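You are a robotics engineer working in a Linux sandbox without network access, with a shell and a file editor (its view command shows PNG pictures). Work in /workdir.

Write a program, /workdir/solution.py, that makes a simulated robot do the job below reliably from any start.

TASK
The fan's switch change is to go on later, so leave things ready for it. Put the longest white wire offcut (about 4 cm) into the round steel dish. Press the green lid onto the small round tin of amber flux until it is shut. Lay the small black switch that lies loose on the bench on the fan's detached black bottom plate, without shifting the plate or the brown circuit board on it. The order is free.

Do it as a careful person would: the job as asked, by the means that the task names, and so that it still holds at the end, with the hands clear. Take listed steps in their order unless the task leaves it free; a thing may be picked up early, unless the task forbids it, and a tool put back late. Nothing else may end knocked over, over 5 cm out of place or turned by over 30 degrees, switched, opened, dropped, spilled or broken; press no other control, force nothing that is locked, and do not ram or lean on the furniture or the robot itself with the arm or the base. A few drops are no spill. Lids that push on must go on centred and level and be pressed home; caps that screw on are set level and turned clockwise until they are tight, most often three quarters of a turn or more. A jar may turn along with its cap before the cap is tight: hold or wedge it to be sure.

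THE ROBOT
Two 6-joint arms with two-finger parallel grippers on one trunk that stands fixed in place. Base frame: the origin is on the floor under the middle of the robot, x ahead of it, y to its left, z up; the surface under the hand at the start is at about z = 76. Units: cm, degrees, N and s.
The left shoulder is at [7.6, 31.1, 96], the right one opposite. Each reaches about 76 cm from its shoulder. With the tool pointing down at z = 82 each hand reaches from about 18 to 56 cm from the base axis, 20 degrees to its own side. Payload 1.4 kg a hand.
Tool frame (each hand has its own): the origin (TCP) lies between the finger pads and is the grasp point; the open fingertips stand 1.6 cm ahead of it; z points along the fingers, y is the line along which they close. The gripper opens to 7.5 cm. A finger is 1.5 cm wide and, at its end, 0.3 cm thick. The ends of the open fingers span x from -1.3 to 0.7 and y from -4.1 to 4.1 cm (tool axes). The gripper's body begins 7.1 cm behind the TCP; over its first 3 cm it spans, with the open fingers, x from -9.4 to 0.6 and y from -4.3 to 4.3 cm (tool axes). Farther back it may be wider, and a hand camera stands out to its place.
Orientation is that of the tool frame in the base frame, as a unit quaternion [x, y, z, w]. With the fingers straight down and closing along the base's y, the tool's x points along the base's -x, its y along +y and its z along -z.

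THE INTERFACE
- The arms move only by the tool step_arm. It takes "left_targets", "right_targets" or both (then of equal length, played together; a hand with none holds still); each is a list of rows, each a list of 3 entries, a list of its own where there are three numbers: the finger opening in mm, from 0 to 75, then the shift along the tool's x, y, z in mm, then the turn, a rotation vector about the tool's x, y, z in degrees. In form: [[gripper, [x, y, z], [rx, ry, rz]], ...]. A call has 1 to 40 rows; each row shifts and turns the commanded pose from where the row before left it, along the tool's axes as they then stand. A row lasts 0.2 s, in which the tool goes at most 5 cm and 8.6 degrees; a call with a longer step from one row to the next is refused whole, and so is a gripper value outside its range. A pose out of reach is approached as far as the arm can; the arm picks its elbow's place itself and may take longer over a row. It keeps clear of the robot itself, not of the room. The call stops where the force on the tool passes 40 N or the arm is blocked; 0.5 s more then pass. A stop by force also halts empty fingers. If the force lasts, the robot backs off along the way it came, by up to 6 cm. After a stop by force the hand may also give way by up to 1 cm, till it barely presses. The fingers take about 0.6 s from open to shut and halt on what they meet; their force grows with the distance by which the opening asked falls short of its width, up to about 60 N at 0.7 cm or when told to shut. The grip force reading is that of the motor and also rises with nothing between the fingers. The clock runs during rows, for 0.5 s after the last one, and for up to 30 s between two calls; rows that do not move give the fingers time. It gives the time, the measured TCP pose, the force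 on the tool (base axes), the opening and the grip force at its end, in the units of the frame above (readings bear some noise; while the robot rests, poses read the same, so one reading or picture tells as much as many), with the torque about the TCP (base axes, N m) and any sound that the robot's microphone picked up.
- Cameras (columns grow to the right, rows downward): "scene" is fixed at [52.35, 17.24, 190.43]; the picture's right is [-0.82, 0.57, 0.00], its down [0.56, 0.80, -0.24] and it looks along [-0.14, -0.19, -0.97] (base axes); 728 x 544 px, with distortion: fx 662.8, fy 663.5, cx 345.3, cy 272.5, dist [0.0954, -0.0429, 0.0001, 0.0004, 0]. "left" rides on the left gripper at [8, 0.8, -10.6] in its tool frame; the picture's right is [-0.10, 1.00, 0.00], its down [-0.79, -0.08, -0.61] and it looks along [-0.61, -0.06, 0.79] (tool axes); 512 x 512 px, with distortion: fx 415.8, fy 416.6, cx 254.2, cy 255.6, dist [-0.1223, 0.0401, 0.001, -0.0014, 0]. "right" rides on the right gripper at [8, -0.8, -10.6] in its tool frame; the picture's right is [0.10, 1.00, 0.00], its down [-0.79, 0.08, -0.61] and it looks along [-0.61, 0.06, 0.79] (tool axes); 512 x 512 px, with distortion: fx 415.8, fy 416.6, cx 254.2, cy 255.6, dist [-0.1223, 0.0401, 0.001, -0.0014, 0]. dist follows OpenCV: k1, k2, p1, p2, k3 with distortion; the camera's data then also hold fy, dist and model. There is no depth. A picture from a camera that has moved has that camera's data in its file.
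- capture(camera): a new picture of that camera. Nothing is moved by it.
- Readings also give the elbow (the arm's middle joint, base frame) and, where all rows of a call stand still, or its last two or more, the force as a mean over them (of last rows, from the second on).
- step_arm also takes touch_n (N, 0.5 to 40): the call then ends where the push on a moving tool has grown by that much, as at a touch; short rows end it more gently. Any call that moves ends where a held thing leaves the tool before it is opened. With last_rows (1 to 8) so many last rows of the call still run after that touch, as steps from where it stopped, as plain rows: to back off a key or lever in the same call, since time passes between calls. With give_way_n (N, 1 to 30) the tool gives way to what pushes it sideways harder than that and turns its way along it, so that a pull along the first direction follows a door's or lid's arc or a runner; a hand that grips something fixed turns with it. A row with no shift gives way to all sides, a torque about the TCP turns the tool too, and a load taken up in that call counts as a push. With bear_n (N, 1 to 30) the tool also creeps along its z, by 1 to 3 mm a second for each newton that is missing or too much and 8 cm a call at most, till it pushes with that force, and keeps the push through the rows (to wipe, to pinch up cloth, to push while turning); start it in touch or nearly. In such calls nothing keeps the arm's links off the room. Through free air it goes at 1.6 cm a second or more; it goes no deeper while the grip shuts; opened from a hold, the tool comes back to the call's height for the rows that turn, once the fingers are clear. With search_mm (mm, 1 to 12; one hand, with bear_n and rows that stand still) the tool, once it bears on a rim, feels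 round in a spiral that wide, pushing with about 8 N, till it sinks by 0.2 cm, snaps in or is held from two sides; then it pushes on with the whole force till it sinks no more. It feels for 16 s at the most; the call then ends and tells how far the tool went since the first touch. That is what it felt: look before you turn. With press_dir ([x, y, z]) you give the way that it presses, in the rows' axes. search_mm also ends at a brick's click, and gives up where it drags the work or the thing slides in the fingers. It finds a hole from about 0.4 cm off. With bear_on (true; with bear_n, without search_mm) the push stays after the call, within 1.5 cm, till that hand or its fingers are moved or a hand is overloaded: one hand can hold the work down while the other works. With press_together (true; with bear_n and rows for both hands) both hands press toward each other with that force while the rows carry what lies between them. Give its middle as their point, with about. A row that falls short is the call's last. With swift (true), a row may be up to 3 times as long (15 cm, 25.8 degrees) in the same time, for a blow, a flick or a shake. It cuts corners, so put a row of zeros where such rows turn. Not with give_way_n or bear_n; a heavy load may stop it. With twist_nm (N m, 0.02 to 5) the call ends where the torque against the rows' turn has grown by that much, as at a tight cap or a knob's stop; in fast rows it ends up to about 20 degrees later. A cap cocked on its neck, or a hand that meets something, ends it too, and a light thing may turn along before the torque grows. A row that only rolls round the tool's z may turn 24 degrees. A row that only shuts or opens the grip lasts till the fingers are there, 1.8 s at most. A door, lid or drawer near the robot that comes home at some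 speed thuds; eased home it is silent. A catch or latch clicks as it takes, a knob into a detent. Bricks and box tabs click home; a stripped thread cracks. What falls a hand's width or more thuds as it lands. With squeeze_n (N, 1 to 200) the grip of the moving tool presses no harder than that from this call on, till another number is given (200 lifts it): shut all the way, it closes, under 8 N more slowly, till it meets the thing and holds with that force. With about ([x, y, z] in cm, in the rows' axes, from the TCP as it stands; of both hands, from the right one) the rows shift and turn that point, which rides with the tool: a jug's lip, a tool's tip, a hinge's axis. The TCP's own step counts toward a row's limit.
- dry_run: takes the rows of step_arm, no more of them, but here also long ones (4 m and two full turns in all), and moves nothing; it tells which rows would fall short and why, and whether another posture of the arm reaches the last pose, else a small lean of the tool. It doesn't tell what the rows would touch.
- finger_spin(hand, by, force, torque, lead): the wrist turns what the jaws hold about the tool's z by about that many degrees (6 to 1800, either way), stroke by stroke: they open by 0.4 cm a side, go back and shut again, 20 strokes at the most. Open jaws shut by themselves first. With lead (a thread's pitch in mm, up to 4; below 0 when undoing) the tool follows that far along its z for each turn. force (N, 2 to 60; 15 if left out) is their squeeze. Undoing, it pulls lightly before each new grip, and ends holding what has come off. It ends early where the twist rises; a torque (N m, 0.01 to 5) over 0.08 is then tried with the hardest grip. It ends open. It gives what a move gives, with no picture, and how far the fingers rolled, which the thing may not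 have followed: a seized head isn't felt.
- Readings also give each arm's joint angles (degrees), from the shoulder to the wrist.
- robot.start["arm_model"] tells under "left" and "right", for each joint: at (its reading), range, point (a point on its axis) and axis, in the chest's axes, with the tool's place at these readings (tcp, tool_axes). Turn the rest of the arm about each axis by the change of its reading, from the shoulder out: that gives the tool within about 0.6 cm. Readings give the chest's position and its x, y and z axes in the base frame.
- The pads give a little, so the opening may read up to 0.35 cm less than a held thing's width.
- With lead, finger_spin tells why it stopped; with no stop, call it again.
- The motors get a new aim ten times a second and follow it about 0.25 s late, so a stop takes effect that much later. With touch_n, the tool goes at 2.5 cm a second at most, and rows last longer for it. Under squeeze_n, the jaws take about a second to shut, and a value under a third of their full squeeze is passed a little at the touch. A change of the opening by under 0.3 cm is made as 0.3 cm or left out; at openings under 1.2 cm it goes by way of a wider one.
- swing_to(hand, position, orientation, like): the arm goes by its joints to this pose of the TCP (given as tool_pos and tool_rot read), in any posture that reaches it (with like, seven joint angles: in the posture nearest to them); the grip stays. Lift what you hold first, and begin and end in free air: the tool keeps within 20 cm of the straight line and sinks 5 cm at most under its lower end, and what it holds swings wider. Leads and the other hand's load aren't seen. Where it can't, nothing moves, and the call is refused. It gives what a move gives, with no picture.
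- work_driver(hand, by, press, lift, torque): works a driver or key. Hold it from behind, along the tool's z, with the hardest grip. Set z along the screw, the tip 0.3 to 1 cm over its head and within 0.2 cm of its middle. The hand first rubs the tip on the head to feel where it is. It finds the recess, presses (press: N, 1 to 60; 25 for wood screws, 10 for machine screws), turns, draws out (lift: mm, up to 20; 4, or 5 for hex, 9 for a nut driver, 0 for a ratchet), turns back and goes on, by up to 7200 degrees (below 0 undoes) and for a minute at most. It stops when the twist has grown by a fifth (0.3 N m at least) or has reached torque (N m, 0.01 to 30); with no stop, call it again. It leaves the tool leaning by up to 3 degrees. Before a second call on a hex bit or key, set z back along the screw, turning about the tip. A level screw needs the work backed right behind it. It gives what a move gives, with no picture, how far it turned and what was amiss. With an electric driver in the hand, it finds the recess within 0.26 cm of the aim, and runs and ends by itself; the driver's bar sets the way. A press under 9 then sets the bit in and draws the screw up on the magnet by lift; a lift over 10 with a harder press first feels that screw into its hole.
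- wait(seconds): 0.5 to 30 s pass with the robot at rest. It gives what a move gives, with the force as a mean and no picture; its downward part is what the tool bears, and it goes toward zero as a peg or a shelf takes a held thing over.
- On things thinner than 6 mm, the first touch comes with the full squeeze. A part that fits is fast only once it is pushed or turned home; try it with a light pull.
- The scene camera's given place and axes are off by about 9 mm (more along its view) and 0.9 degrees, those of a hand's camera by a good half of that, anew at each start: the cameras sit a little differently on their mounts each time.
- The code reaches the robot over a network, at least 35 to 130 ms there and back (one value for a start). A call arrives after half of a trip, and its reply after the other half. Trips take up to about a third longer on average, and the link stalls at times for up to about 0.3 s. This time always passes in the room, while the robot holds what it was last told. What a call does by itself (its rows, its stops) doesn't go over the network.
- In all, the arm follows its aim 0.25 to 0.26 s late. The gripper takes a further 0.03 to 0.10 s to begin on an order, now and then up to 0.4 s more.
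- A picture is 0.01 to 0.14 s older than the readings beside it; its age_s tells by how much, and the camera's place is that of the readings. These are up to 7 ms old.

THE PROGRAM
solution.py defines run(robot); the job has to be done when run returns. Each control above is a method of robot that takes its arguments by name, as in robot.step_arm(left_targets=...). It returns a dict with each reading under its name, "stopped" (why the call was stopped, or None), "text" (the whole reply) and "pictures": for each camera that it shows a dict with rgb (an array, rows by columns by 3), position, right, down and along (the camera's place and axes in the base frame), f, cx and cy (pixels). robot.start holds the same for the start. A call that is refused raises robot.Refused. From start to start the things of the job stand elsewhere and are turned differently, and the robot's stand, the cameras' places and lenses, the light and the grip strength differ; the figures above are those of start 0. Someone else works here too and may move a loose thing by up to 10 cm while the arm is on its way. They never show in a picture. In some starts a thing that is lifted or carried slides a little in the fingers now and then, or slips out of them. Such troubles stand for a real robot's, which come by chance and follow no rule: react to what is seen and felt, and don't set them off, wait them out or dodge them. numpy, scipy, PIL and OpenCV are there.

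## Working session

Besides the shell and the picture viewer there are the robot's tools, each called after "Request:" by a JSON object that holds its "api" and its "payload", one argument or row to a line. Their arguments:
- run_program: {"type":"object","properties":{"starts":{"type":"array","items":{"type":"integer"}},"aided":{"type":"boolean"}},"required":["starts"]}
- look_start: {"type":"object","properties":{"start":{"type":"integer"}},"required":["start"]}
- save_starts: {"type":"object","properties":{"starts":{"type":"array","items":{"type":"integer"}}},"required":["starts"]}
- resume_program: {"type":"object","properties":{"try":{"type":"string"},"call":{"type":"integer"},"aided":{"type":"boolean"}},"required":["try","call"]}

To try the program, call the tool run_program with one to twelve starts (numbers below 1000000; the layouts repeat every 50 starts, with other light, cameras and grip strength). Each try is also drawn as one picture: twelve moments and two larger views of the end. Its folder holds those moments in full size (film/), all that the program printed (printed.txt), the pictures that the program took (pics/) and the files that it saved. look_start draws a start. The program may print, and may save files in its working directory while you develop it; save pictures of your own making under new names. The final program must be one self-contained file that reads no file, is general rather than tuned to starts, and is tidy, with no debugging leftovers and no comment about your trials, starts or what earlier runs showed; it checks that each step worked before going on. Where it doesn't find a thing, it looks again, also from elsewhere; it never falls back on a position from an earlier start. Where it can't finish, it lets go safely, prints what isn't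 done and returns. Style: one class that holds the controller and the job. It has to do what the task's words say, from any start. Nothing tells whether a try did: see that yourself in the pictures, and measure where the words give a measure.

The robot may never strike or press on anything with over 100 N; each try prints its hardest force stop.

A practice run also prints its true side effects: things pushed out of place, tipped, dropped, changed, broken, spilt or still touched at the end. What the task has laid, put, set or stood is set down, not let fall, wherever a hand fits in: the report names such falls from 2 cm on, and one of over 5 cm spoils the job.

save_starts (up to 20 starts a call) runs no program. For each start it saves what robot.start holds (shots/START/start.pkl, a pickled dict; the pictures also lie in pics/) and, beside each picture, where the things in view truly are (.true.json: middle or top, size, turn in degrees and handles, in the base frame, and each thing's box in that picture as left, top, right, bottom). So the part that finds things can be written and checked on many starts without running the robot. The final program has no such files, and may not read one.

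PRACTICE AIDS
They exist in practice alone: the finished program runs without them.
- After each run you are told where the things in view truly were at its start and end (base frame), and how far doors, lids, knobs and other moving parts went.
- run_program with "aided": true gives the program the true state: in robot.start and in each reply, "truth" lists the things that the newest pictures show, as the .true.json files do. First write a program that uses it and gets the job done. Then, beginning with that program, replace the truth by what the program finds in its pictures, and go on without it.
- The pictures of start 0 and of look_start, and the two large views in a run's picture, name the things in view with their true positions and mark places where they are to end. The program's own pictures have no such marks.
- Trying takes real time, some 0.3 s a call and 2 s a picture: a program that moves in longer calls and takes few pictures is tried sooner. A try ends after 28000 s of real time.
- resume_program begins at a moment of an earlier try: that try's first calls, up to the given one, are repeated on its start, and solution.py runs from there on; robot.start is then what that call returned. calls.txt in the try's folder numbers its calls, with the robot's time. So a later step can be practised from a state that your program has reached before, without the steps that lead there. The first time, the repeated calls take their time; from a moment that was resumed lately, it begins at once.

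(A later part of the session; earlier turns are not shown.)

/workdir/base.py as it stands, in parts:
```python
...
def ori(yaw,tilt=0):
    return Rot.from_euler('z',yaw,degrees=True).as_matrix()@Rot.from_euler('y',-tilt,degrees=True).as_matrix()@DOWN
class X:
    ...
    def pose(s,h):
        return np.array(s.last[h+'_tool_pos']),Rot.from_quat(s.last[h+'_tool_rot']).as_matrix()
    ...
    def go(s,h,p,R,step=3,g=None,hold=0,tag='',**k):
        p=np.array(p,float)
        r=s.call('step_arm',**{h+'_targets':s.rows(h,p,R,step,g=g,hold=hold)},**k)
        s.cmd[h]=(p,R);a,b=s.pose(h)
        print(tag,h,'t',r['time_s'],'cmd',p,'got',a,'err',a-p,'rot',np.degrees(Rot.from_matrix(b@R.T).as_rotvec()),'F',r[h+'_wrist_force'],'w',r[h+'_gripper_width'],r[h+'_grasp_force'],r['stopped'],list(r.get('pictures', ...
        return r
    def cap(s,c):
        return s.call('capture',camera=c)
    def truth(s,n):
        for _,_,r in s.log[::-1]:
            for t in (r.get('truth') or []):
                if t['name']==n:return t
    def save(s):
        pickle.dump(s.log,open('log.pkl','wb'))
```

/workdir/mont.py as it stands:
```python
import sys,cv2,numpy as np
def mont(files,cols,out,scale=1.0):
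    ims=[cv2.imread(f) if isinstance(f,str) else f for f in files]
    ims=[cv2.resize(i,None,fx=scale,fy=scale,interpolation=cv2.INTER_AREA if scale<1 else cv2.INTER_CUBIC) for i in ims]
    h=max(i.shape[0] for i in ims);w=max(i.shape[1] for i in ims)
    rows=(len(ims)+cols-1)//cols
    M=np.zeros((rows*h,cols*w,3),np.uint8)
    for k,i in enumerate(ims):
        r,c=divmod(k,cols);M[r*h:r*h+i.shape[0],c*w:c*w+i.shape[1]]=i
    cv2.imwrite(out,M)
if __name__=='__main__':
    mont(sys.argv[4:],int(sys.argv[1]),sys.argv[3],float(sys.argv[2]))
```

```bash
cd /workdir; ls runs/003_start0 runs/003_start0/*/; cut -c1-420 runs/003_start0/printed.txt | grep -v '^left_\|^chest\|^right_elbow'; cat runs/003_start0/calls.txt | cut -c1-150 | head -8
```

```text
runs/003_start0:
calls.txt
film
film.png
log.pkl
pics
printed.txt
solution.py

runs/003_start0/film/:
00_0s.png
01_0s.png
02_5s.png
03_5s.png
04_10s.png
05_10s.png
06_17s.png
07_17s.png
08_21s.png
09_21s.png
10_23s.png
11_23s.png

runs/003_start0/pics/:
000_left.json
000_left.png
000_right.json
000_right.png
000_scene.json
000_scene.png
002_right.json
002_right.png
004_right.json
004_right.png
008_right.json
008_right.png
010_right.json
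010_right.png
023_right.json
023_right.png
025_right.json
025_right.png
026_scene.json
026_scene.png
/workdir/runs/003_start0 True ['Refused', '__class__', '__delattr__', '__dict__', '__dir__', '__doc__', '__eq__', '__firstlineno__', '__format__', '__ge__', '__getattr__', '__getattribute__', '__getstate__', '__gt__', '__hash__', '__init__', '__init_subclass__', '__le__', '__lt__', '__module__', '__ne__', '__new__', '__reduce__', '__reduce_ex__', '__repr__', '__setattr__', '__sizeof__', '__static_attributes__', '__st
dict_keys(['stopped', 'text', 'time_s', 'left_tool_pos', 'left_tool_rot', 'left_wrist_force', 'left_torque', 'left_gripper_width', 'left_grasp_force', 'left_joint angles', 'left_elbow', 'right_tool_pos', 'right_tool_rot', 'right_wrist_force', 'right_torque', 'right_gripper_width', 'right_grasp_force', 'right_joint angles', 'right_elbow', 'chest position', 'chest axes', 'truth', 'pictures', 'arm_model']) <class 'list'
 right t 1.6 cmd [25.85 -8.49 99.38] got [25.85 -8.48 99.38] err [0.   0.01 0.  ] rot [0. 0. 0.] F [0.3, -1.2, -0.2] w 4.0 0.1 None []
time_s: 1.6
right_tool_pos: [25.85, -8.48, 99.38]
right_tool_rot: [-0.002, 1.0, 0.005, 0.0]
right_wrist_force: [0.3, -1.2, -0.2]
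right_mean force: [0.05, -0.05, -0.1]
right_torque: [0.06, 0.0, 0.01]
right_gripper_width: 4.0
right_grasp_force: 0.1
right_joint angles: [41.4, 11.1, 0.0, 89.2, 79.3, 89.6, 41.2]
right joints allow a turn about the tool's z of: [70.0, -170.0]
taken dict_keys(['stopped', 'text', 'taken', 'truth', 'pictures'])
 right t 3.2 cmd [25.85 -8.49 99.38] got [25.85 -8.48 99.38] err [0.   0.01 0.  ] rot [0. 0. 0.] F [-0.6, -0.2, 0.9] w 0.0 46.7 None []
 right t 5.2 cmd [25.85 -8.49 99.38] got [25.85 -8.48 99.38] err [0.   0.01 0.  ] rot [0. 0. 0.] F [0.0, 0.2, -0.3] w 7.5 0.1 None []
 right t 7.0 cmd [ 33.8 -19.1  88.4] got [ 33.86 -18.9   88.63] err [0.06 0.2  0.23] rot [ 0.34 -0.8  -0.34] F [-1.5, -0.2, -0.1] w 7.5 0.1 None []
 right t 8.0 cmd [ 33.8 -19.1  82.4] got [ 33.99 -18.93  82.7 ] err [0.19 0.17 0.3 ] rot [ 0.34 -0.92 -0.34] F [-1.1, -0.2, 2.6] w 7.5 0.1 None []
 right t 8.8 cmd [ 33.9 -19.1  82.4] got [ 33.9  -18.98  82.56] err [0.   0.12 0.16] rot [ 0.23 -0.57 -0.34] F [-2.4, -0.8, 1.0] w 7.5 0.1 None []
 right t 9.7 cmd [ 34.  -19.1  82.4] got [ 33.91 -18.99  82.45] err [-0.09  0.11  0.05] rot [ 0.11 -0.34 -0.46] F [-3.9, -0.8, 0.3] w 7.5 0.0 None []
 right t 10.4 cmd [ 34.1 -19.1  82.4] got [ 33.91 -19.    82.49] err [-0.19  0.1   0.09] rot [ 0.11 -0.34 -0.46] F [-3.5, 0.0, -1.4] w 7.5 0.0 None []
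 right t 11.2 cmd [ 34.2 -19.1  82.4] got [ 34.06 -18.98  82.58] err [-0.14  0.12  0.18] rot [ 0.23 -0.34 -0.46] F [-3.2, -1.0, -0.2] w 7.5 0.1 None []
 right t 11.9 cmd [ 34.1 -19.1  82.4] got [ 34.07 -18.98  82.59] err [-0.03  0.12  0.19] rot [ 0.23 -0.46 -0.46] F [-2.3, 0.6, -0.1] w 7.5 0.0 None []
 right t 12.7 cmd [ 34.  -19.1  82.4] got [ 34.08 -18.96  82.59] err [0.08 0.14 0.19] rot [ 0.23 -0.46 -0.46] F [2.1, 1.4, 0.4] w 7.5 0.0 None []
 right t 13.4 cmd [ 33.9 -19.1  82.4] got [ 34.06 -18.94  82.59] err [0.16 0.16 0.19] rot [ 0.23 -0.46 -0.46] F [0.4, 1.0, 1.0] w 7.5 0.2 None []
 right t 14.3 cmd [ 33.8 -19.1  82.4] got [ 33.83 -19.01  82.46] err [0.03 0.09 0.06] rot [ 0.11 -0.11 -0.34] F [1.3, 1.0, 0.2] w 7.5 0.0 None []
time_s: 16.9
right_tool_pos: [33.82, -19.02, 82.46]
right_tool_rot: [0.003, 1.0, 0.001, 0.001]
right_wrist_force: [1.8, 0.6, 0.1]
right_mean force: [1.86, 0.56, 0.14]
right_torque: [0.01, 0.04, -0.03]
right_gripper_width: 7.5
right_grasp_force: 0.1
right_joint angles: [18.8, 24.0, 0.0, 112.4, 43.4, 90.0, 19.1]
 right t 17.6 cmd [ 33.8 -19.1  80.4] got [ 34.01 -18.95  80.83] err [0.21 0.15 0.43] rot [ 0.34 -0.8  -0.46] F [-0.5, 0.6, 2.1] w 7.5 0.1 None []
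 right t 20.9 cmd [ 33.8 -19.1  75.4] got [ 33.82 -19.03  77.72] err [0.02 0.07 2.32] rot [ 0.11 -0.11 -0.34] F [-1.3, -0.3, 0.7] w 7.5 0.1 stopped in row 13 (right hand): the force on the tool changed by as much as was asked; the commanded pose now lies on the row's line, as far along as the tool got []
time_s: 20.9
right_tool_pos: [33.82, -19.03, 77.72]
right_tool_rot: [0.003, 1.0, 0.001, 0.001]
right_wrist_force: [-1.3, -0.3, 0.7]
right_torque: [0.01, 0.02, -0.03]
right_gripper_width: 7.5
right_grasp_force: 0.1
right_joint angles: [18.7, 30.4, 0.0, 115.8, 33.7, 90.0, 19.1]
right joints allow a turn about the tool's z of: [100.0, -140.0]
stopped in row 13 (right hand): the force on the tool changed by as much as was asked; the commanded pose now lies on the row's line, as far along as the tool got
time_s: 22.2
right_tool_pos: [33.83, -19.03, 77.72]
right_tool_rot: [0.003, 1.0, 0.001, 0.001]
right_wrist_force: [-0.5, 0.4, 0.6]
right_mean force: [-0.46, 0.17, 0.53]
right_torque: [-0.01, 0.0, -0.04]
right_gripper_width: 7.5
right_grasp_force: 0.0
right_joint angles: [18.7, 30.4, 0.0, 115.8, 33.6, 90.0, 19.1]
right joints allow a turn about the tool's z of: [100.0, -140.0]
time_s: 23.4
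right_tool_pos: [33.43, -19.18, 80.22]
right_tool_rot: [0.003, 1.0, -0.001, -0.005]
right_wrist_force: [0.4, -0.1, -1.8]
right_torque: [0.01, -0.03, -0.03]
right_gripper_width: 7.5
right_grasp_force: 0.1
right_joint angles: [18.7, 26.7, 0.0, 114.6, 39.3, 90.0, 19.0]
right joints allow a turn about the tool's z of: [100.0, -140.0]
{'stopped': None, 'text': "right hand would fall short: row 1 (row 1: the arm can't take that pose from this posture; short by 20.5 cm and 0.0 degrees; no clear posture reaches the last pose from here)", 'right hand would fall short': "row 1 (row 1: the arm can't take that pose from this posture; short by 20.5 cm and 0.0 degrees; no clear posture reaches the last pose from here)", 'truth': [{'name': 'white wire offcu
1 1.6 s step_arm
2 1.6 s capture
3 3.2 s step_arm
4 3.2 s capture
5 5.2 s step_arm
6 7.0 s step_arm
7 7.0 s capture
8 8.0 s step_arm
```

View /workdir/runs/003_start0/film.png

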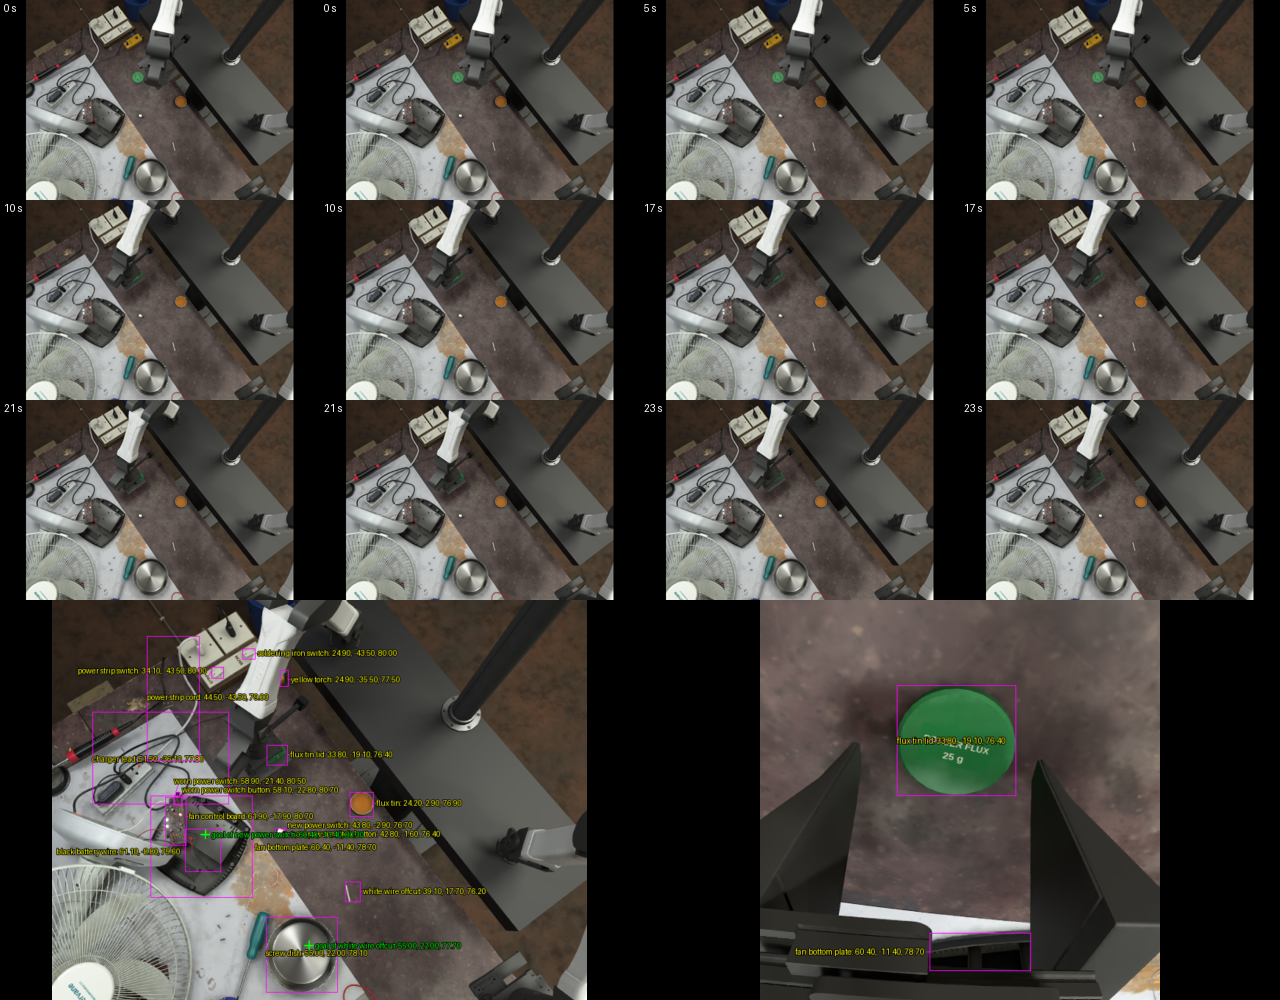

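```bash
cd /workdir; python3 mont.py 3 1 v/a.png runs/003_start0/pics/{002,004,008,010,023,025}_right.png
```

```text
(no output)
```

View /workdir/v/a.png

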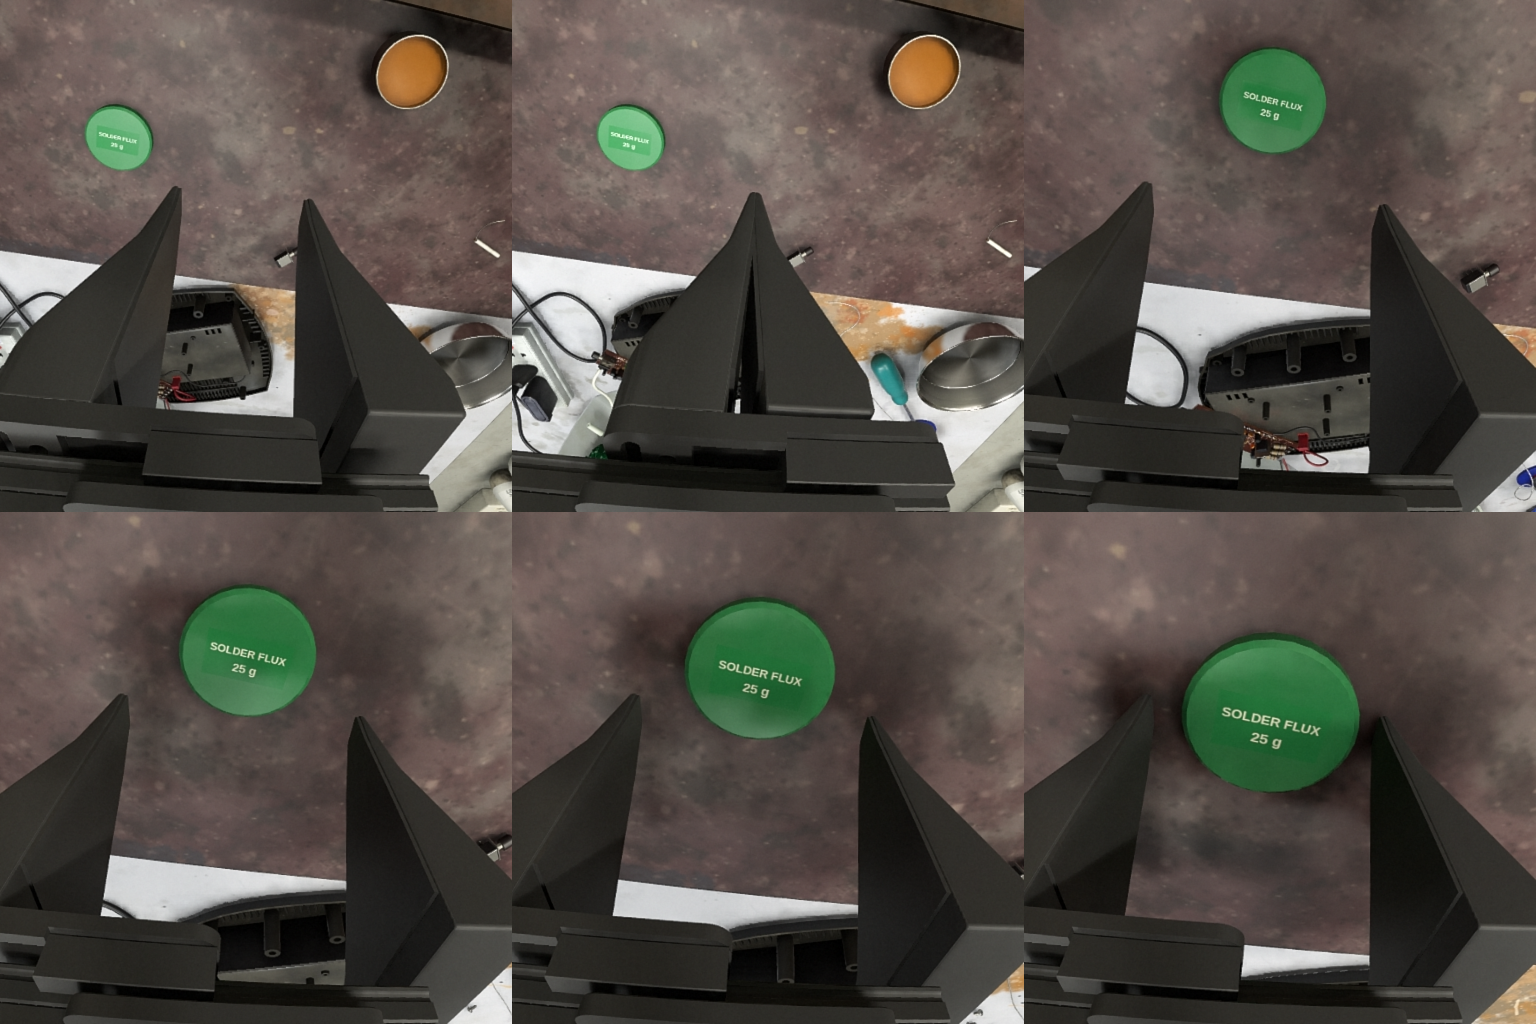

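```bash
cd /workdir; cat > vo.py <<'E'
import numpy as np, cv2, json, pickle
from scipy.spatial.transform import Rotation as Rot
from scipy.optimize import least_squares
np.set_printoptions(precision=2,suppress=True,linewidth=200)
def K(p): return np.array([[p['f'],0,p['cx']],[0,p['fy'],p['cy']],[0,0,1.]])
def camR(p): 
    return Rot.from_matrix(np.array([p['right'],p['down'],p['along']]).T).as_matrix()
def und(p,uv): 
    return cv2.undistortPointsIter(np.asarray(uv,float).reshape(-1,1,2),K(p),np.array(p['dist'],float),None,None,(3,30,1e-9)).reshape(-1,2)
def feats(p):
    g=cv2.cvtColor(p['rgb'],cv2.COLOR_RGB2GRAY).astype(np.float32)
    l=np.log(g+8);b=cv2.GaussianBlur(l,(0,0),1.0)-cv2.GaussianBlur(l,(0,0),14)
    im=np.clip(128+b*500,0,255).astype(np.uint8)
    k,d=cv2.SIFT_create(2500,contrastThreshold=0.02).detectAndCompute(im,None)
    return und(p,[a.pt for a in k]),d,im
def match(a,b):
    m=cv2.BFMatcher().knnMatch(a[1],b[1],k=2)
    m=[x for x,y in m if x.distance<0.8*y.distance]
    A=a[0][[x.queryIdx for x in m]];B=b[0][[x.trainIdx for x in m]]
    k=np.linalg.norm(A-B,axis=1)>0.004
    A,B=A[k],B[k]
    if len(A)<10:return A[:0],B[:0]
    H,i=cv2.findHomography(A,B,cv2.USAC_MAGSAC,1.5/416)
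    i=i.ravel()>0
    return A[i],B[i]
def hit(c,R,xy,z=76):
    d=np.c_[xy,np.ones(len(xy))]@R.T
    return c+d*((z-c[2])/d[:,2])[:,None]
def ba(P,F=None,verbose=True):
    F=F or [feats(p) for p in P];M=[]
    for i in range(len(P)):
        for j in range(i+1,len(P)):
            A,B=match(F[i],F[j])
            if len(A)>=15:M.append((i,j,A[:150],B[:150]))
            if verbose:print((i,j,len(A)),end='')
    def cams(x):
        x=x.reshape(-1,6)
        return [(p['position']+v[:3],Rot.from_rotvec(v[3:]).as_matrix()@camR(p)) for p,v in zip(P,x)]
    def f(x):
        C=cams(x);r=[]
        for i,j,A,B in M:
            q=(hit(*C[i],A)-C[j][0])@C[j][1]
            r.append(((q[:,:2]/q[:,2:]-B)*416).ravel())
        r.append((x.reshape(-1,6)*[1,1,1,5,5,5]).ravel())
        return np.concatenate(r)
    s=least_squares(f,np.zeros(6*len(P)),loss='soft_l1',x_scale=np.tile([1,1,1,.05,.05,.05],len(P)))
    if verbose:print('\nrms',np.std(s.fun))
    return cams(s.x),s.x.reshape(-1,6)
if __name__=='__main__':
    import sys
    log=pickle.load(open(sys.argv[1]+'/log.pkl','rb'))
    P=[r['pictures']['right'] for n,k,r in log if n=='capture' and 'right' in r['pictures']][1:]
    C,x=ba(P)
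    for p,v in zip(P,x):print(p['position'],v[:3],np.degrees(v[3:]))
    cv2.imwrite('v/a.png',np.hstack([feats(p)[2] for p in P[:3]]))
E
time python3 vo.py runs/003_start0
```

```text
(0, 1, 9)(0, 2, 4)(0, 3, 0)(0, 4, 0)(1, 2, 17)(1, 3, 18)(1, 4, 0)(2, 3, 39)(2, 4, 15)(3, 4, 21)
rms 1.8994776851955937
[ 17.96  -9.29 110.01] [0. 0. 0.] [0. 0. 0.]
[ 25.79 -19.58  99.16] [ 4.34  0.91 -0.12] [-6.41 15.72 -0.89]
[ 25.91 -19.63  93.2 ] [-0.63  0.22 -0.15] [-5.66  4.46 -1.47]
[ 25.95 -19.66  91.35] [-0.29 -0.39 -0.07] [-4.08  6.18 -1.13]
[ 25.9  -19.69  88.33] [-0.16 -0.61  0.05] [-3.77  8.19 -1.05]
real	0m1.970s
user	0m2.699s
sys	0m0.133s
```

```bash
cd /workdir; python3 - <<'E'
import cv2
from mont import mont
a=cv2.imread('runs/003_start0/pics/025_right.png')[100:300,100:380]
b=cv2.imread('shots/1/pics/000_right.png')[5:105,350:490]
mont([cv2.resize(a,None,fx=4,fy=4,interpolation=cv2.INTER_CUBIC),cv2.resize(b,None,fx=5,fy=5,interpolation=cv2.INTER_CUBIC)],2,'v/a.png')
E
```

```text
(no output)
```

View /workdir/v/a.png

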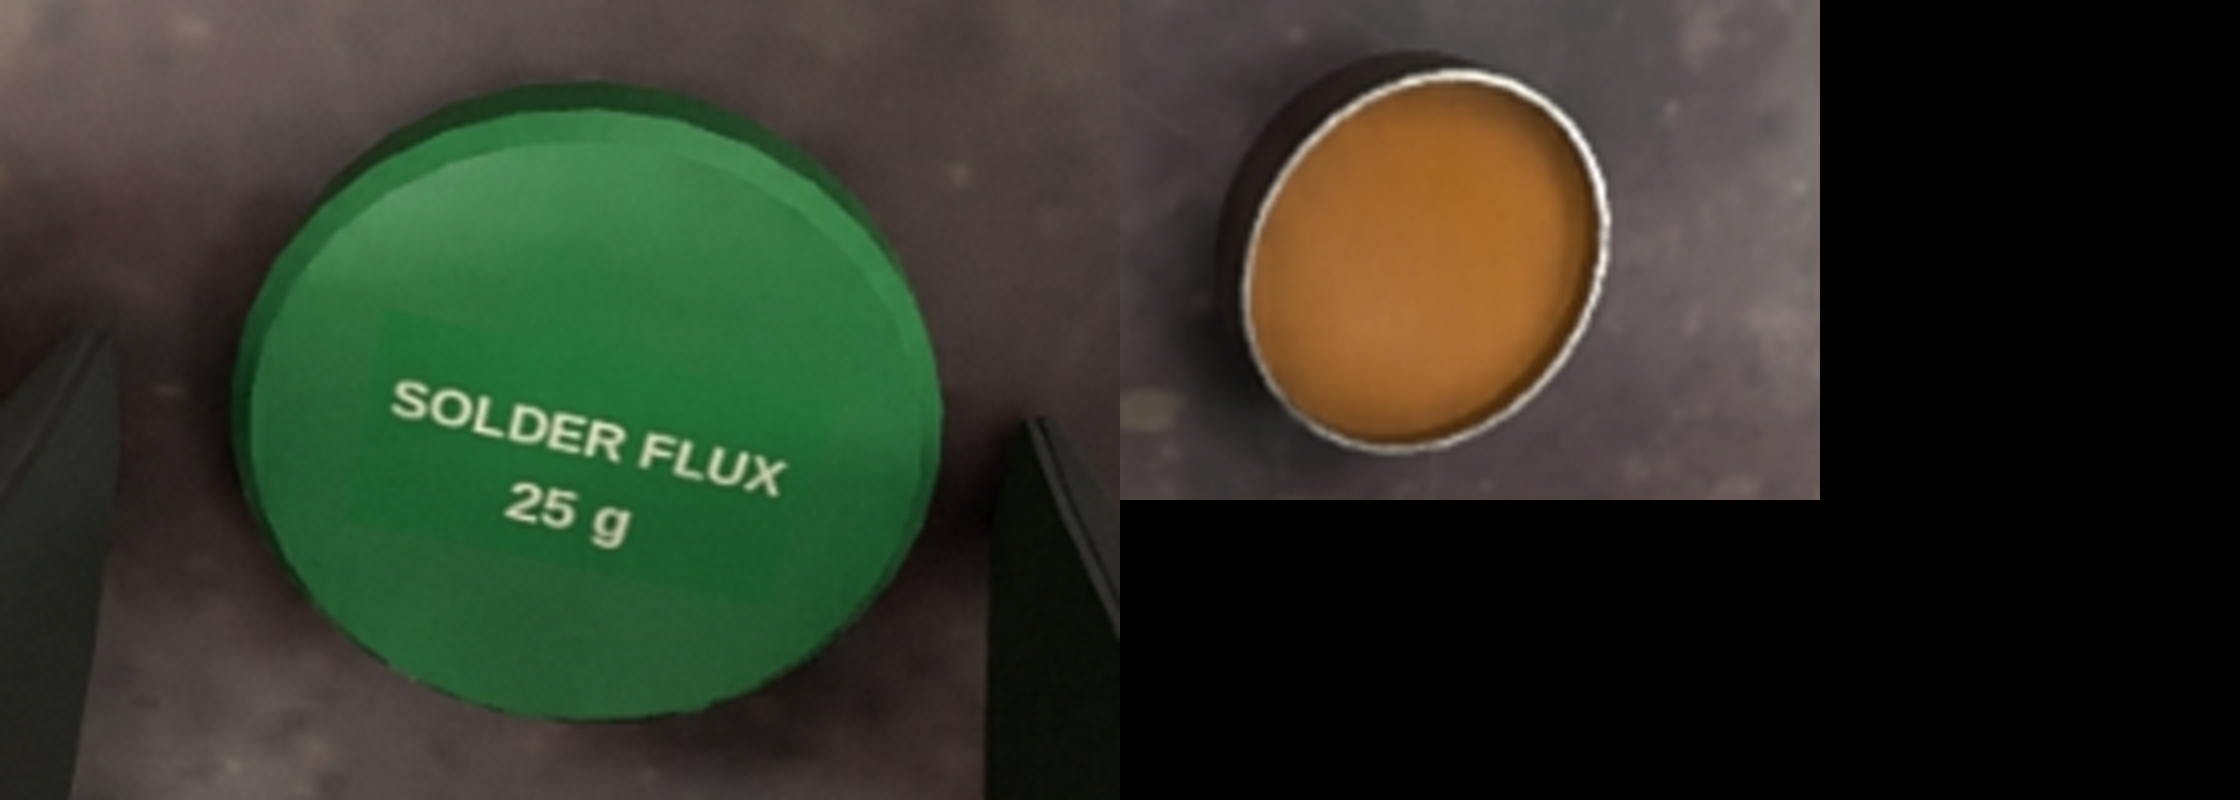

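```bash
cd /workdir; cat >> base.py <<'E'
    def sync(s,h):
        p,R=s.cmd[h];a,_=s.pose(h);s.cmd[h]=(np.array([p[0],p[1],a[2]]),R)
    def rel(s,h,d,**k):
        p,R=s.cmd[h];r=s.go(h,p+d,R,**k)
        if r['stopped']:s.sync(h)
        return r
    def snd(s,r):
        return [l for l in r['text'].split('\n') if not l.startswith(('left','right','time','chest'))]
E
cat > e2.py <<'E'
def run(robot):
    x=X(robot)
    def show(h):
        x.cap(h);l=x.truth('flux tin lid');t=x.truth('flux tin');print('   lid',l['centre'],l['tilt'],l['foot_top_z'],'tin',t['centre'],t['tilt'])
        return np.array(t['centre'])-l['centre']
    try:
        h='right'
        lid=np.array(x.truth('flux tin lid')['centre']);tin=np.array(x.truth('flux tin')['centre'])
        x.go(h,tin+[0,0,10],ori(45));x.cap(h)
        x.go(h,tin+[0,0,5],ori(45));x.cap(h)
        x.go(h,tin+[0,0,10],ori(45))
        x.go(h,lid+[0,0,10],ori(20));x.cap(h)
        x.go(h,lid+[0,0,3],ori(20));x.cap(h)
        x.rel(h,[0,0,-4],step=0.3,touch_n=4);x.cap(h)
        x.rel(h,[0,0,0.1],g=0,hold=8,squeeze_n=15);show(h)
        x.rel(h,[0,0,6],step=1);show(h)
        x.go(h,tin+[0,0,7],ori(45),step=2);d=show(h)
        x.rel(h,[d[0],d[1],d[2]+3.3],step=.5);d=show(h)
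        x.rel(h,[d[0],d[1],d[2]+2.1],step=.3);d=show(h)
        x.rel(h,[d[0],d[1],d[2]+1.6],step=.2);d=show(h)
        x.rel(h,[d[0],d[1],0],step=.2);d=show(h)
        r=x.rel(h,[0,0,-2],step=.1,touch_n=3);show(h);print(x.snd(r))
        for f in [5,10,15,20,28]:
            r=x.rel(h,[0,0,0],hold=8,bear_n=f);show(h);print(f,x.snd(r))
        x.rel(h,[0,0,0],g=75,hold=4);show(h)
        x.rel(h,[0,0,4],step=1);show(h)
    finally:
        x.save()
E
cat base.py e2.py > solution.py
```

```text
(no output)
```

Request:
{"api": "run_program", "payload": {
  "starts": [0],
  "aided": true
}}

```text
start 0: the program crashed; ended at 16 s after 18 calls; force stops 0; side effects: none; picture: runs/004_start0/film.png
truly, at the start (base frame, cm): white wire offcut middle [39.1, 17.7, 76.2], turned -112.0 degrees; screw dish middle [55.0, 22.0, 78.1], turned -90.0 degrees; flux tin lid middle [33.8, -19.1, 76.4], turned 85.0 degrees; flux tin middle [24.2, 2.9, 76.9], turned 129.0 degrees; new power switch middle [43.8, -2.9, 76.7], turned 127.0 degrees; fan bottom plate middle [60.4, -11.4, 78.7], turned -68.0 degrees; new power switch button middle [42.8, -1.6, 76.4], slid to -0.0 (shut 0.0, open 0.3); torch charging plug middle [28.8, -35.1, 79.7], turned -90.0 degrees; torch slider middle [23.1, -35.5, 79.2], slid to 0.0 (shut 0.0, open 0.7); red meter lead middle [50.3, 40.4, 76.3]; yellow torch middle [24.9, -35.5, 77.5], turned -90.0 degrees; black meter lead middle [52.5, 58.3, 76.3]; voltmeter dial middle [58.6, 50.0, 79.3], turned to 0.0 degrees (shut 0.0, open 90.0); worn power switch button middle [58.1, -22.8, 80.7], slid to -0.0 (shut 0.0, open 0.3); soldering iron switch middle [24.9, -43.5, 80.0], turned to -12.0 degrees (shut -12.0, open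 12.0); worn power switch middle [58.9, -21.4, 80.5], turned -118.0 degrees
truly, at the end (base frame, cm): white wire offcut middle [39.1, 17.7, 76.2], turned -112.0 degrees; screw dish middle [55.0, 22.0, 78.1], turned -90.0 degrees; flux tin lid middle [33.8, -19.1, 76.4], turned 85.0 degrees; flux tin middle [24.2, 2.9, 76.9], turned 129.0 degrees; new power switch middle [43.8, -2.9, 76.7], turned 127.0 degrees; fan bottom plate middle [60.4, -11.4, 78.7], turned -68.0 degrees; new power switch button middle [42.8, -1.6, 76.4], slid to -0.0 (shut 0.0, open 0.3); red meter lead middle [50.3, 40.4, 76.3]; black meter lead middle [52.5, 58.3, 76.3]; torch charging plug middle [28.8, -35.1, 79.7], turned -90.0 degrees; teal cross screwdriver middle [64.3, 16.2, 77.4], turned 38.0 degrees; black battery wire middle [61.1, -8.8, 79.6]; torch slider middle [23.1, -35.5, 79.2], slid to 0.0 (shut 0.0, open 0.7); voltmeter dial middle [58.6, 50.0, 79.3], turned to 0.0 degrees (shut 0.0, open 90.0); yellow torch middle [24.9, -35.5, 77.5], turned -90.0 degrees; red meter probe middle [59.8, 42.5, 76.6], turned 180.0 degrees
truly, parts that move: new power switch button slides from 0 (shut) to 3 (open) mm: -0 at the start, -0 to -0 on the way, -0 at the end; torch slider slides from 0 (shut) to 7 (open) mm: 0 at the start, 0 to 0 on the way, 0 at the end; voltmeter dial turns from 0 (shut) to 90 (open) degrees: 0 at the start, 0 to 0 on the way, 0 at the end; worn power switch button slides from 0 (shut) to 3 (open) mm: -0 at the start, -0 to -0 on the way, -0 at the end; soldering iron switch turns from -12 (shut) to 12 (open) degrees: -12 at the start, -12 to -12 on the way, -12 at the end; power strip switch turns from -12 (shut) to 12 (open) degrees: 12 at the start,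 12 to 12 on the way, 12 at the end
.5 0.1 None []
 right t 3.0 cmd [24.2  2.9 81.9] got [24.24  3.14 82.49] err [0.04 0.24 0.59] rot [ 0.75 -0.31 -0.48] F [0.9, 0.4, 2.3] w 7.5 0.1 None []
 right t 4.0 cmd [24.2  2.9 86.9] got [24.03  2.71 86.24] err [-0.17 -0.19 -0.66] rot [-0.84  0.52 -0.44] F [-0.4, 0.6, -2.2] w 7.5 0.0 None []
 right t 6.3 cmd [ 33.8 -19.1  86.4] got [ 33.79 -18.99  86.09] err [-0.01  0.11 -0.31] rot [-0.57  0.6  -0.3 ] F [0.6, 0.8, -0.5] w 7.5 0.0 None []
 right t 7.6 cmd [ 33.8 -19.1  79.4] got [ 34.02 -18.9   79.79] err [0.22 0.2  0.39] rot [-0.15 -0.49 -0.3 ] F [0.8, 1.2, 1.6] w 7.5 0.1 None []
 right t 8.5 cmd [ 33.8 -19.1  75.4] got [ 33.88 -18.94  79.62] err [0.08 0.16 4.22] rot [-0.34 -0.06 -0.3 ] F [1.8, 0.9, -0.7] w 7.5 0.1 stopped in row 2 (right hand): the force on the tool changed by as much as was asked; the commanded pose now lies on the row's line, as far along as the tool got []
 right t 10.9 cmd [ 33.8  -19.1   79.72] got [ 33.6  -19.13  79.61] err [-0.2  -0.03 -0.11] rot [-0.46  0.62 -0.19] F [-3.4, -1.8, 0.1] w 4.2 0.1 None []
   lid [33.8, -19.1, 76.4] 0 [76.0, 76.8] tin [24.2, 2.9, 76.9] 0
 right t 13.1 cmd [ 33.8  -19.1   85.72] got [ 33.46 -19.17  85.52] err [-0.34 -0.07 -0.2 ] rot [-0.46  0.62 -0.08] F [1.9, 0.4, -2.1] w 0.81 0.1 None []
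   lid [33.8, -19.1, 76.4] 0 [76.0, 76.8] tin [24.2, 2.9, 76.9] 0
 right t 16.3 cmd [24.2  2.9 83.9] got [24.21  2.98 84.19] err [0.01 0.08 0.29] rot [ 0.6  -0.25  0.03] F [-4.1, -6.6, -0.4] w 0.0 0.1 None []
   lid [33.8, -19.1, 76.4] 0 [76.0, 76.8] tin [24.2, 2.9, 76.9] 0
Traceback (most recent call last):
  File "solution.py", line 67, in run
    x.rel(h,[d[0],d[1],d[2]+3.3],step=.5);d=show(h)
    ~~~~~^^^^^^^^^^^^^^^^^^^^^^^^^^^^^^^^
  File "solution.py", line 45, in rel
    p,R=s.cmd[h];r=s.go(h,p+d,R,**k)
                   ~~~~^^^^^^^^^^^^^
  File "solution.py", line 30, in go
    r=s.call('step_arm',**{h+'_targets':s.rows(h,p,R,step,g=g,hold=hold)},**k)
  File "solution.py", line 14, in call
    r=getattr(s.r,name)(**k);s.log.append((name,k,dict(r)))
Refused: the rows must be a list of 1 to 40 entries
```

```bash
cd /workdir; cat >> base.py <<'E'
    def settle(s,h,p,R,n=8,tol=0.04,**k):
        p=np.array(p,float)
        for i in range(n):
            a,b=s.pose(h);e=p-a;w=Rot.from_matrix(R@b.T).as_rotvec()
            if np.linalg.norm(e)<tol and np.degrees(np.linalg.norm(w))<0.3:break
            cp,cR=s.cmd[h]
            s.q=True;s.go(h,cp+e,Rot.from_rotvec(w).as_matrix()@cR,step=.5,**k);s.q=False
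            a,b=s.pose(h);print('      settle',a-p,np.degrees(Rot.from_matrix(b@R.T).as_rotvec()),'lag',s.cmd[h][0]-a)
E
sed -i 's/^        print(tag,h/        if not getattr(s,"q",0):print(tag,h/' base.py
cat > e2.py <<'E'
def run(robot):
    x=X(robot)
    def show(h):
        x.cap(h);l=x.truth('flux tin lid');t=x.truth('flux tin');print('   lid',l['centre'],l['tilt'],l['foot_top_z'],'tin',t['centre'],t['tilt'])
        return np.array(t['centre'])-l['centre']
    try:
        h='right'
        lid=np.array(x.truth('flux tin lid')['centre']);tin=np.array(x.truth('flux tin')['centre'])
        x.go(h,tin+[0,0,10],ori(45));x.cap(h)
        x.go(h,tin+[0,0,5],ori(45));x.cap(h)
        x.go(h,tin+[0,0,10],ori(45))
        x.go(h,lid+[0,0,10],ori(20));x.cap(h)
        x.go(h,lid+[0,0,3],ori(20));x.settle(h,lid+[0,0,3],ori(20));x.cap(h)
        for i in range(12):
            x.rel(h,[0,0,-.25])
        x.cap(h)
        a,_=x.pose(h)
        x.settle(h,a+[0,0,0.08],ori(20))
        x.rel(h,[0,0,0],g=64,hold=1)
        x.rel(h,[0,0,0],g=0,hold=10,squeeze_n=15);show(h)
        x.rel(h,[0,0,6],step=1);show(h)
        x.go(h,tin+[0,0,7],ori(45),step=2);d=show(h)
        if abs(d[0])>3:return
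        for dz in [3.3,2.1,1.6,1.5]:
            a,_=x.pose(h);x.settle(h,a+d+[0,0,dz],ori(45));d=show(h)
        for i in range(6):
            r=x.rel(h,[0,0,-.25]);show(h);print(x.snd(r))
        for f in [5,10,15,20,28]:
            r=x.rel(h,[0,0,0],hold=8,bear_n=f);show(h);print(f,x.snd(r))
        x.rel(h,[0,0,0],g=75,hold=4,squeeze_n=200);show(h)
        x.rel(h,[0,0,4],step=1);show(h)
    finally:
        x.save()
E
cat base.py e2.py > solution.py
```

```text
(no output)
```

Request:
{"api": "run_program", "payload": {
  "starts": [0],
  "aided": true
}}

```text
start 0: the program ran to its end; ended at 42 s after 45 calls; force stops 0; side effects: none; picture: runs/005_start0/film.png
truly, at the start (base frame, cm): white wire offcut middle [39.1, 17.7, 76.2], turned -112.0 degrees; screw dish middle [55.0, 22.0, 78.1], turned -90.0 degrees; flux tin lid middle [33.8, -19.1, 76.4], turned 85.0 degrees; flux tin middle [24.2, 2.9, 76.9], turned 129.0 degrees; new power switch middle [43.8, -2.9, 76.7], turned 127.0 degrees; fan bottom plate middle [60.4, -11.4, 78.7], turned -68.0 degrees; new power switch button middle [42.8, -1.6, 76.4], slid to -0.0 (shut 0.0, open 0.3); torch charging plug middle [28.8, -35.1, 79.7], turned -90.0 degrees; torch slider middle [23.1, -35.5, 79.2], slid to 0.0 (shut 0.0, open 0.7); red meter lead middle [50.3, 40.4, 76.3]; yellow torch middle [24.9, -35.5, 77.5], turned -90.0 degrees; black meter lead middle [52.5, 58.3, 76.3]; voltmeter dial middle [58.6, 50.0, 79.3], turned to 0.0 degrees (shut 0.0, open 90.0); worn power switch button middle [58.1, -22.8, 80.7], slid to -0.0 (shut 0.0, open 0.3); soldering iron switch middle [24.9, -43.5, 80.0], turned to -12.0 degrees (shut -12.0, open 12.0); worn power switch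 middle [58.9, -21.4, 80.5], turned -118.0 degrees
truly, at the end (base frame, cm): white wire offcut middle [39.1, 17.7, 76.2], turned -112.0 degrees; screw dish middle [55.0, 22.0, 78.1], turned -90.0 degrees; flux tin lid middle [39.3, -25.9, 76.4], turned 87.0 degrees; flux tin middle [24.2, 2.9, 76.9], turned 129.0 degrees; new power switch middle [43.8, -2.9, 76.7], turned 127.0 degrees; fan bottom plate middle [60.4, -11.4, 78.7], turned -68.0 degrees; new power switch button middle [42.8, -1.6, 76.4], slid to -0.0 (shut 0.0, open 0.3); red meter lead middle [50.3, 40.4, 76.3]; black meter lead middle [52.5, 58.3, 76.3]; torch charging plug middle [28.8, -35.1, 79.7], turned -90.0 degrees; teal cross screwdriver middle [64.3, 16.2, 77.4], turned 38.0 degrees; torch slider middle [23.1, -35.5, 79.2], slid to 0.0 (shut 0.0, open 0.7); black battery wire middle [61.1, -8.8, 79.6]; yellow torch middle [24.9, -35.5, 77.5], turned -90.0 degrees; voltmeter dial middle [58.6, 50.0, 79.3], turned to 0.0 degrees (shut 0.0, open 90.0); red battery wire middle [62.3, -11.0, 81.5]
truly, parts that move: new power switch button slides from 0 (shut) to 3 (open) mm: -0 at the start, -0 to -0 on the way, -0 at the end; torch slider slides from 0 (shut) to 7 (open) mm: 0 at the start, 0 to 0 on the way, 0 at the end; voltmeter dial turns from 0 (shut) to 90 (open) degrees: 0 at the start, 0 to 0 on the way, 0 at the end; worn power switch button slides from 0 (shut) to 3 (open) mm: -0 at the start, -0 to -0 on the way, -0 at the end; soldering iron switch turns from -12 (shut) to 12 (open) degrees: -12 at the start, -12 to -12 on the way, -12 at the end; power strip switch turns from -12 (shut) to 12 (open) degrees: 12 at the start, 12 to 12 on the way, 12 at the end
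[3.0, 0.9, 2.0] w 7.5 0.1 None []
 right t 18.4 cmd [ 34.18 -19.03  78.2 ] got [ 34.43 -18.87  78.62] err [0.25 0.16 0.42] rot [ 0.09 -0.57 -0.21] F [-0.8, -0.1, 1.2] w 7.5 0.1 None []
 right t 19.1 cmd [ 34.18 -19.03  77.95] got [ 34.5  -18.85  78.33] err [0.32 0.18 0.38] rot [ 0.09 -0.57 -0.21] F [-1.2, -0.6, 1.3] w 7.5 0.1 None []
 right t 19.9 cmd [ 34.18 -19.03  77.7 ] got [ 34.49 -18.83  78.06] err [0.31 0.2  0.36] rot [ 0.07 -0.45 -0.21] F [-0.3, -0.2, 1.0] w 7.5 0.0 None []
 right t 20.6 cmd [ 34.18 -19.03  77.45] got [ 34.51 -18.83  77.78] err [0.33 0.2  0.33] rot [ 0.07 -0.45 -0.1 ] F [-0.2, 0.2, 2.0] w 7.5 0.0 None []
 right t 21.5 cmd [ 34.18 -19.03  77.2 ] got [ 34.52 -18.77  77.63] err [0.34 0.26 0.43] rot [ 0.09 -0.57 -0.1 ] F [1.6, 0.1, 3.4] w 7.5 0.1 None []
 right t 22.2 cmd [ 34.18 -19.03  76.95] got [ 34.54 -18.81  77.61] err [0.36 0.22 0.66] rot [ 0.09 -0.57 -0.1 ] F [-1.0, 0.0, 4.5] w 7.5 0.1 None []
 right t 23.0 cmd [ 34.18 -19.03  76.7 ] got [ 34.54 -18.8   77.59] err [0.36 0.23 0.89] rot [ 0.09 -0.57 -0.1 ] F [-1.0, 0.4, 6.0] w 7.49 0.1 None []
      settle [ 0.    0.   -0.09] [ 0.29 -0.3  -0.08] lag [-0.36 -0.23 -0.8 ]
      settle [-0.01  0.03 -0.07] [ 0.29 -0.3  -0.08] lag [-0.35 -0.26 -0.73]
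      settle [ 0.01  0.01 -0.08] [-0.08  0.45  0.04] lag [-0.36 -0.27 -0.65]
      settle [ 0.05  0.01 -0.07] [-0.06  0.34  0.04] lag [-0.41 -0.28 -0.58]
      settle [ 0.05 -0.02 -0.07] [-0.06  0.34  0.04] lag [-0.46 -0.26 -0.51]
      settle [ 0.02  0.05 -0.06] [ 0.02 -0.11  0.15] lag [-0.48 -0.31 -0.45]
      settle [ 0.03  0.03 -0.05] [0.   0.   0.15] lag [-0.51 -0.34 -0.4 ]
      settle [ 0.03 -0.02 -0.05] [ 0.06 -0.34  0.04] lag [-0.54 -0.32 -0.35]
 right t 30.3 cmd [ 34.03 -19.14  77.27] got [ 34.51 -18.7   77.59] err [0.48 0.44 0.32] rot [ 1.08 -0.28 -0.03] F [4.4, 1.3, 1.7] w 6.42 1.2 None []
 right t 37.2 cmd [ 34.03 -19.14  77.27] got [ 34.51 -18.86  77.59] err [0.48 0.28 0.32] rot [ 0.57 -0.72 -0.14] F [0.2, 0.7, 1.9] w 0.0 17.7 None []
   lid [39.3, -25.9, 76.4] 0 [76.0, 76.8] tin [24.2, 2.9, 76.9] 0
 right t 39.0 cmd [ 34.03 -19.14  83.27] got [ 33.72 -19.19  82.79] err [-0.31 -0.05 -0.48] rot [-0.04  0.8  -0.14] F [-1.1, -0.1, -1.9] w 0.0 17.7 None []
   lid [39.3, -25.9, 76.4] 0 [76.0, 76.8] tin [24.2, 2.9, 76.9] 0
 right t 42.4 cmd [24.2  2.9 83.9] got [24.39  2.77 84.02] err [ 0.19 -0.13  0.12] rot [ 0.6  -0.25  0.18] F [-0.9, -3.9, 0.4] w 0.0 17.7 None []
   lid [39.3, -25.9, 76.4] 0 [76.0, 76.8] tin [24.2, 2.9, 76.9] 0
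```

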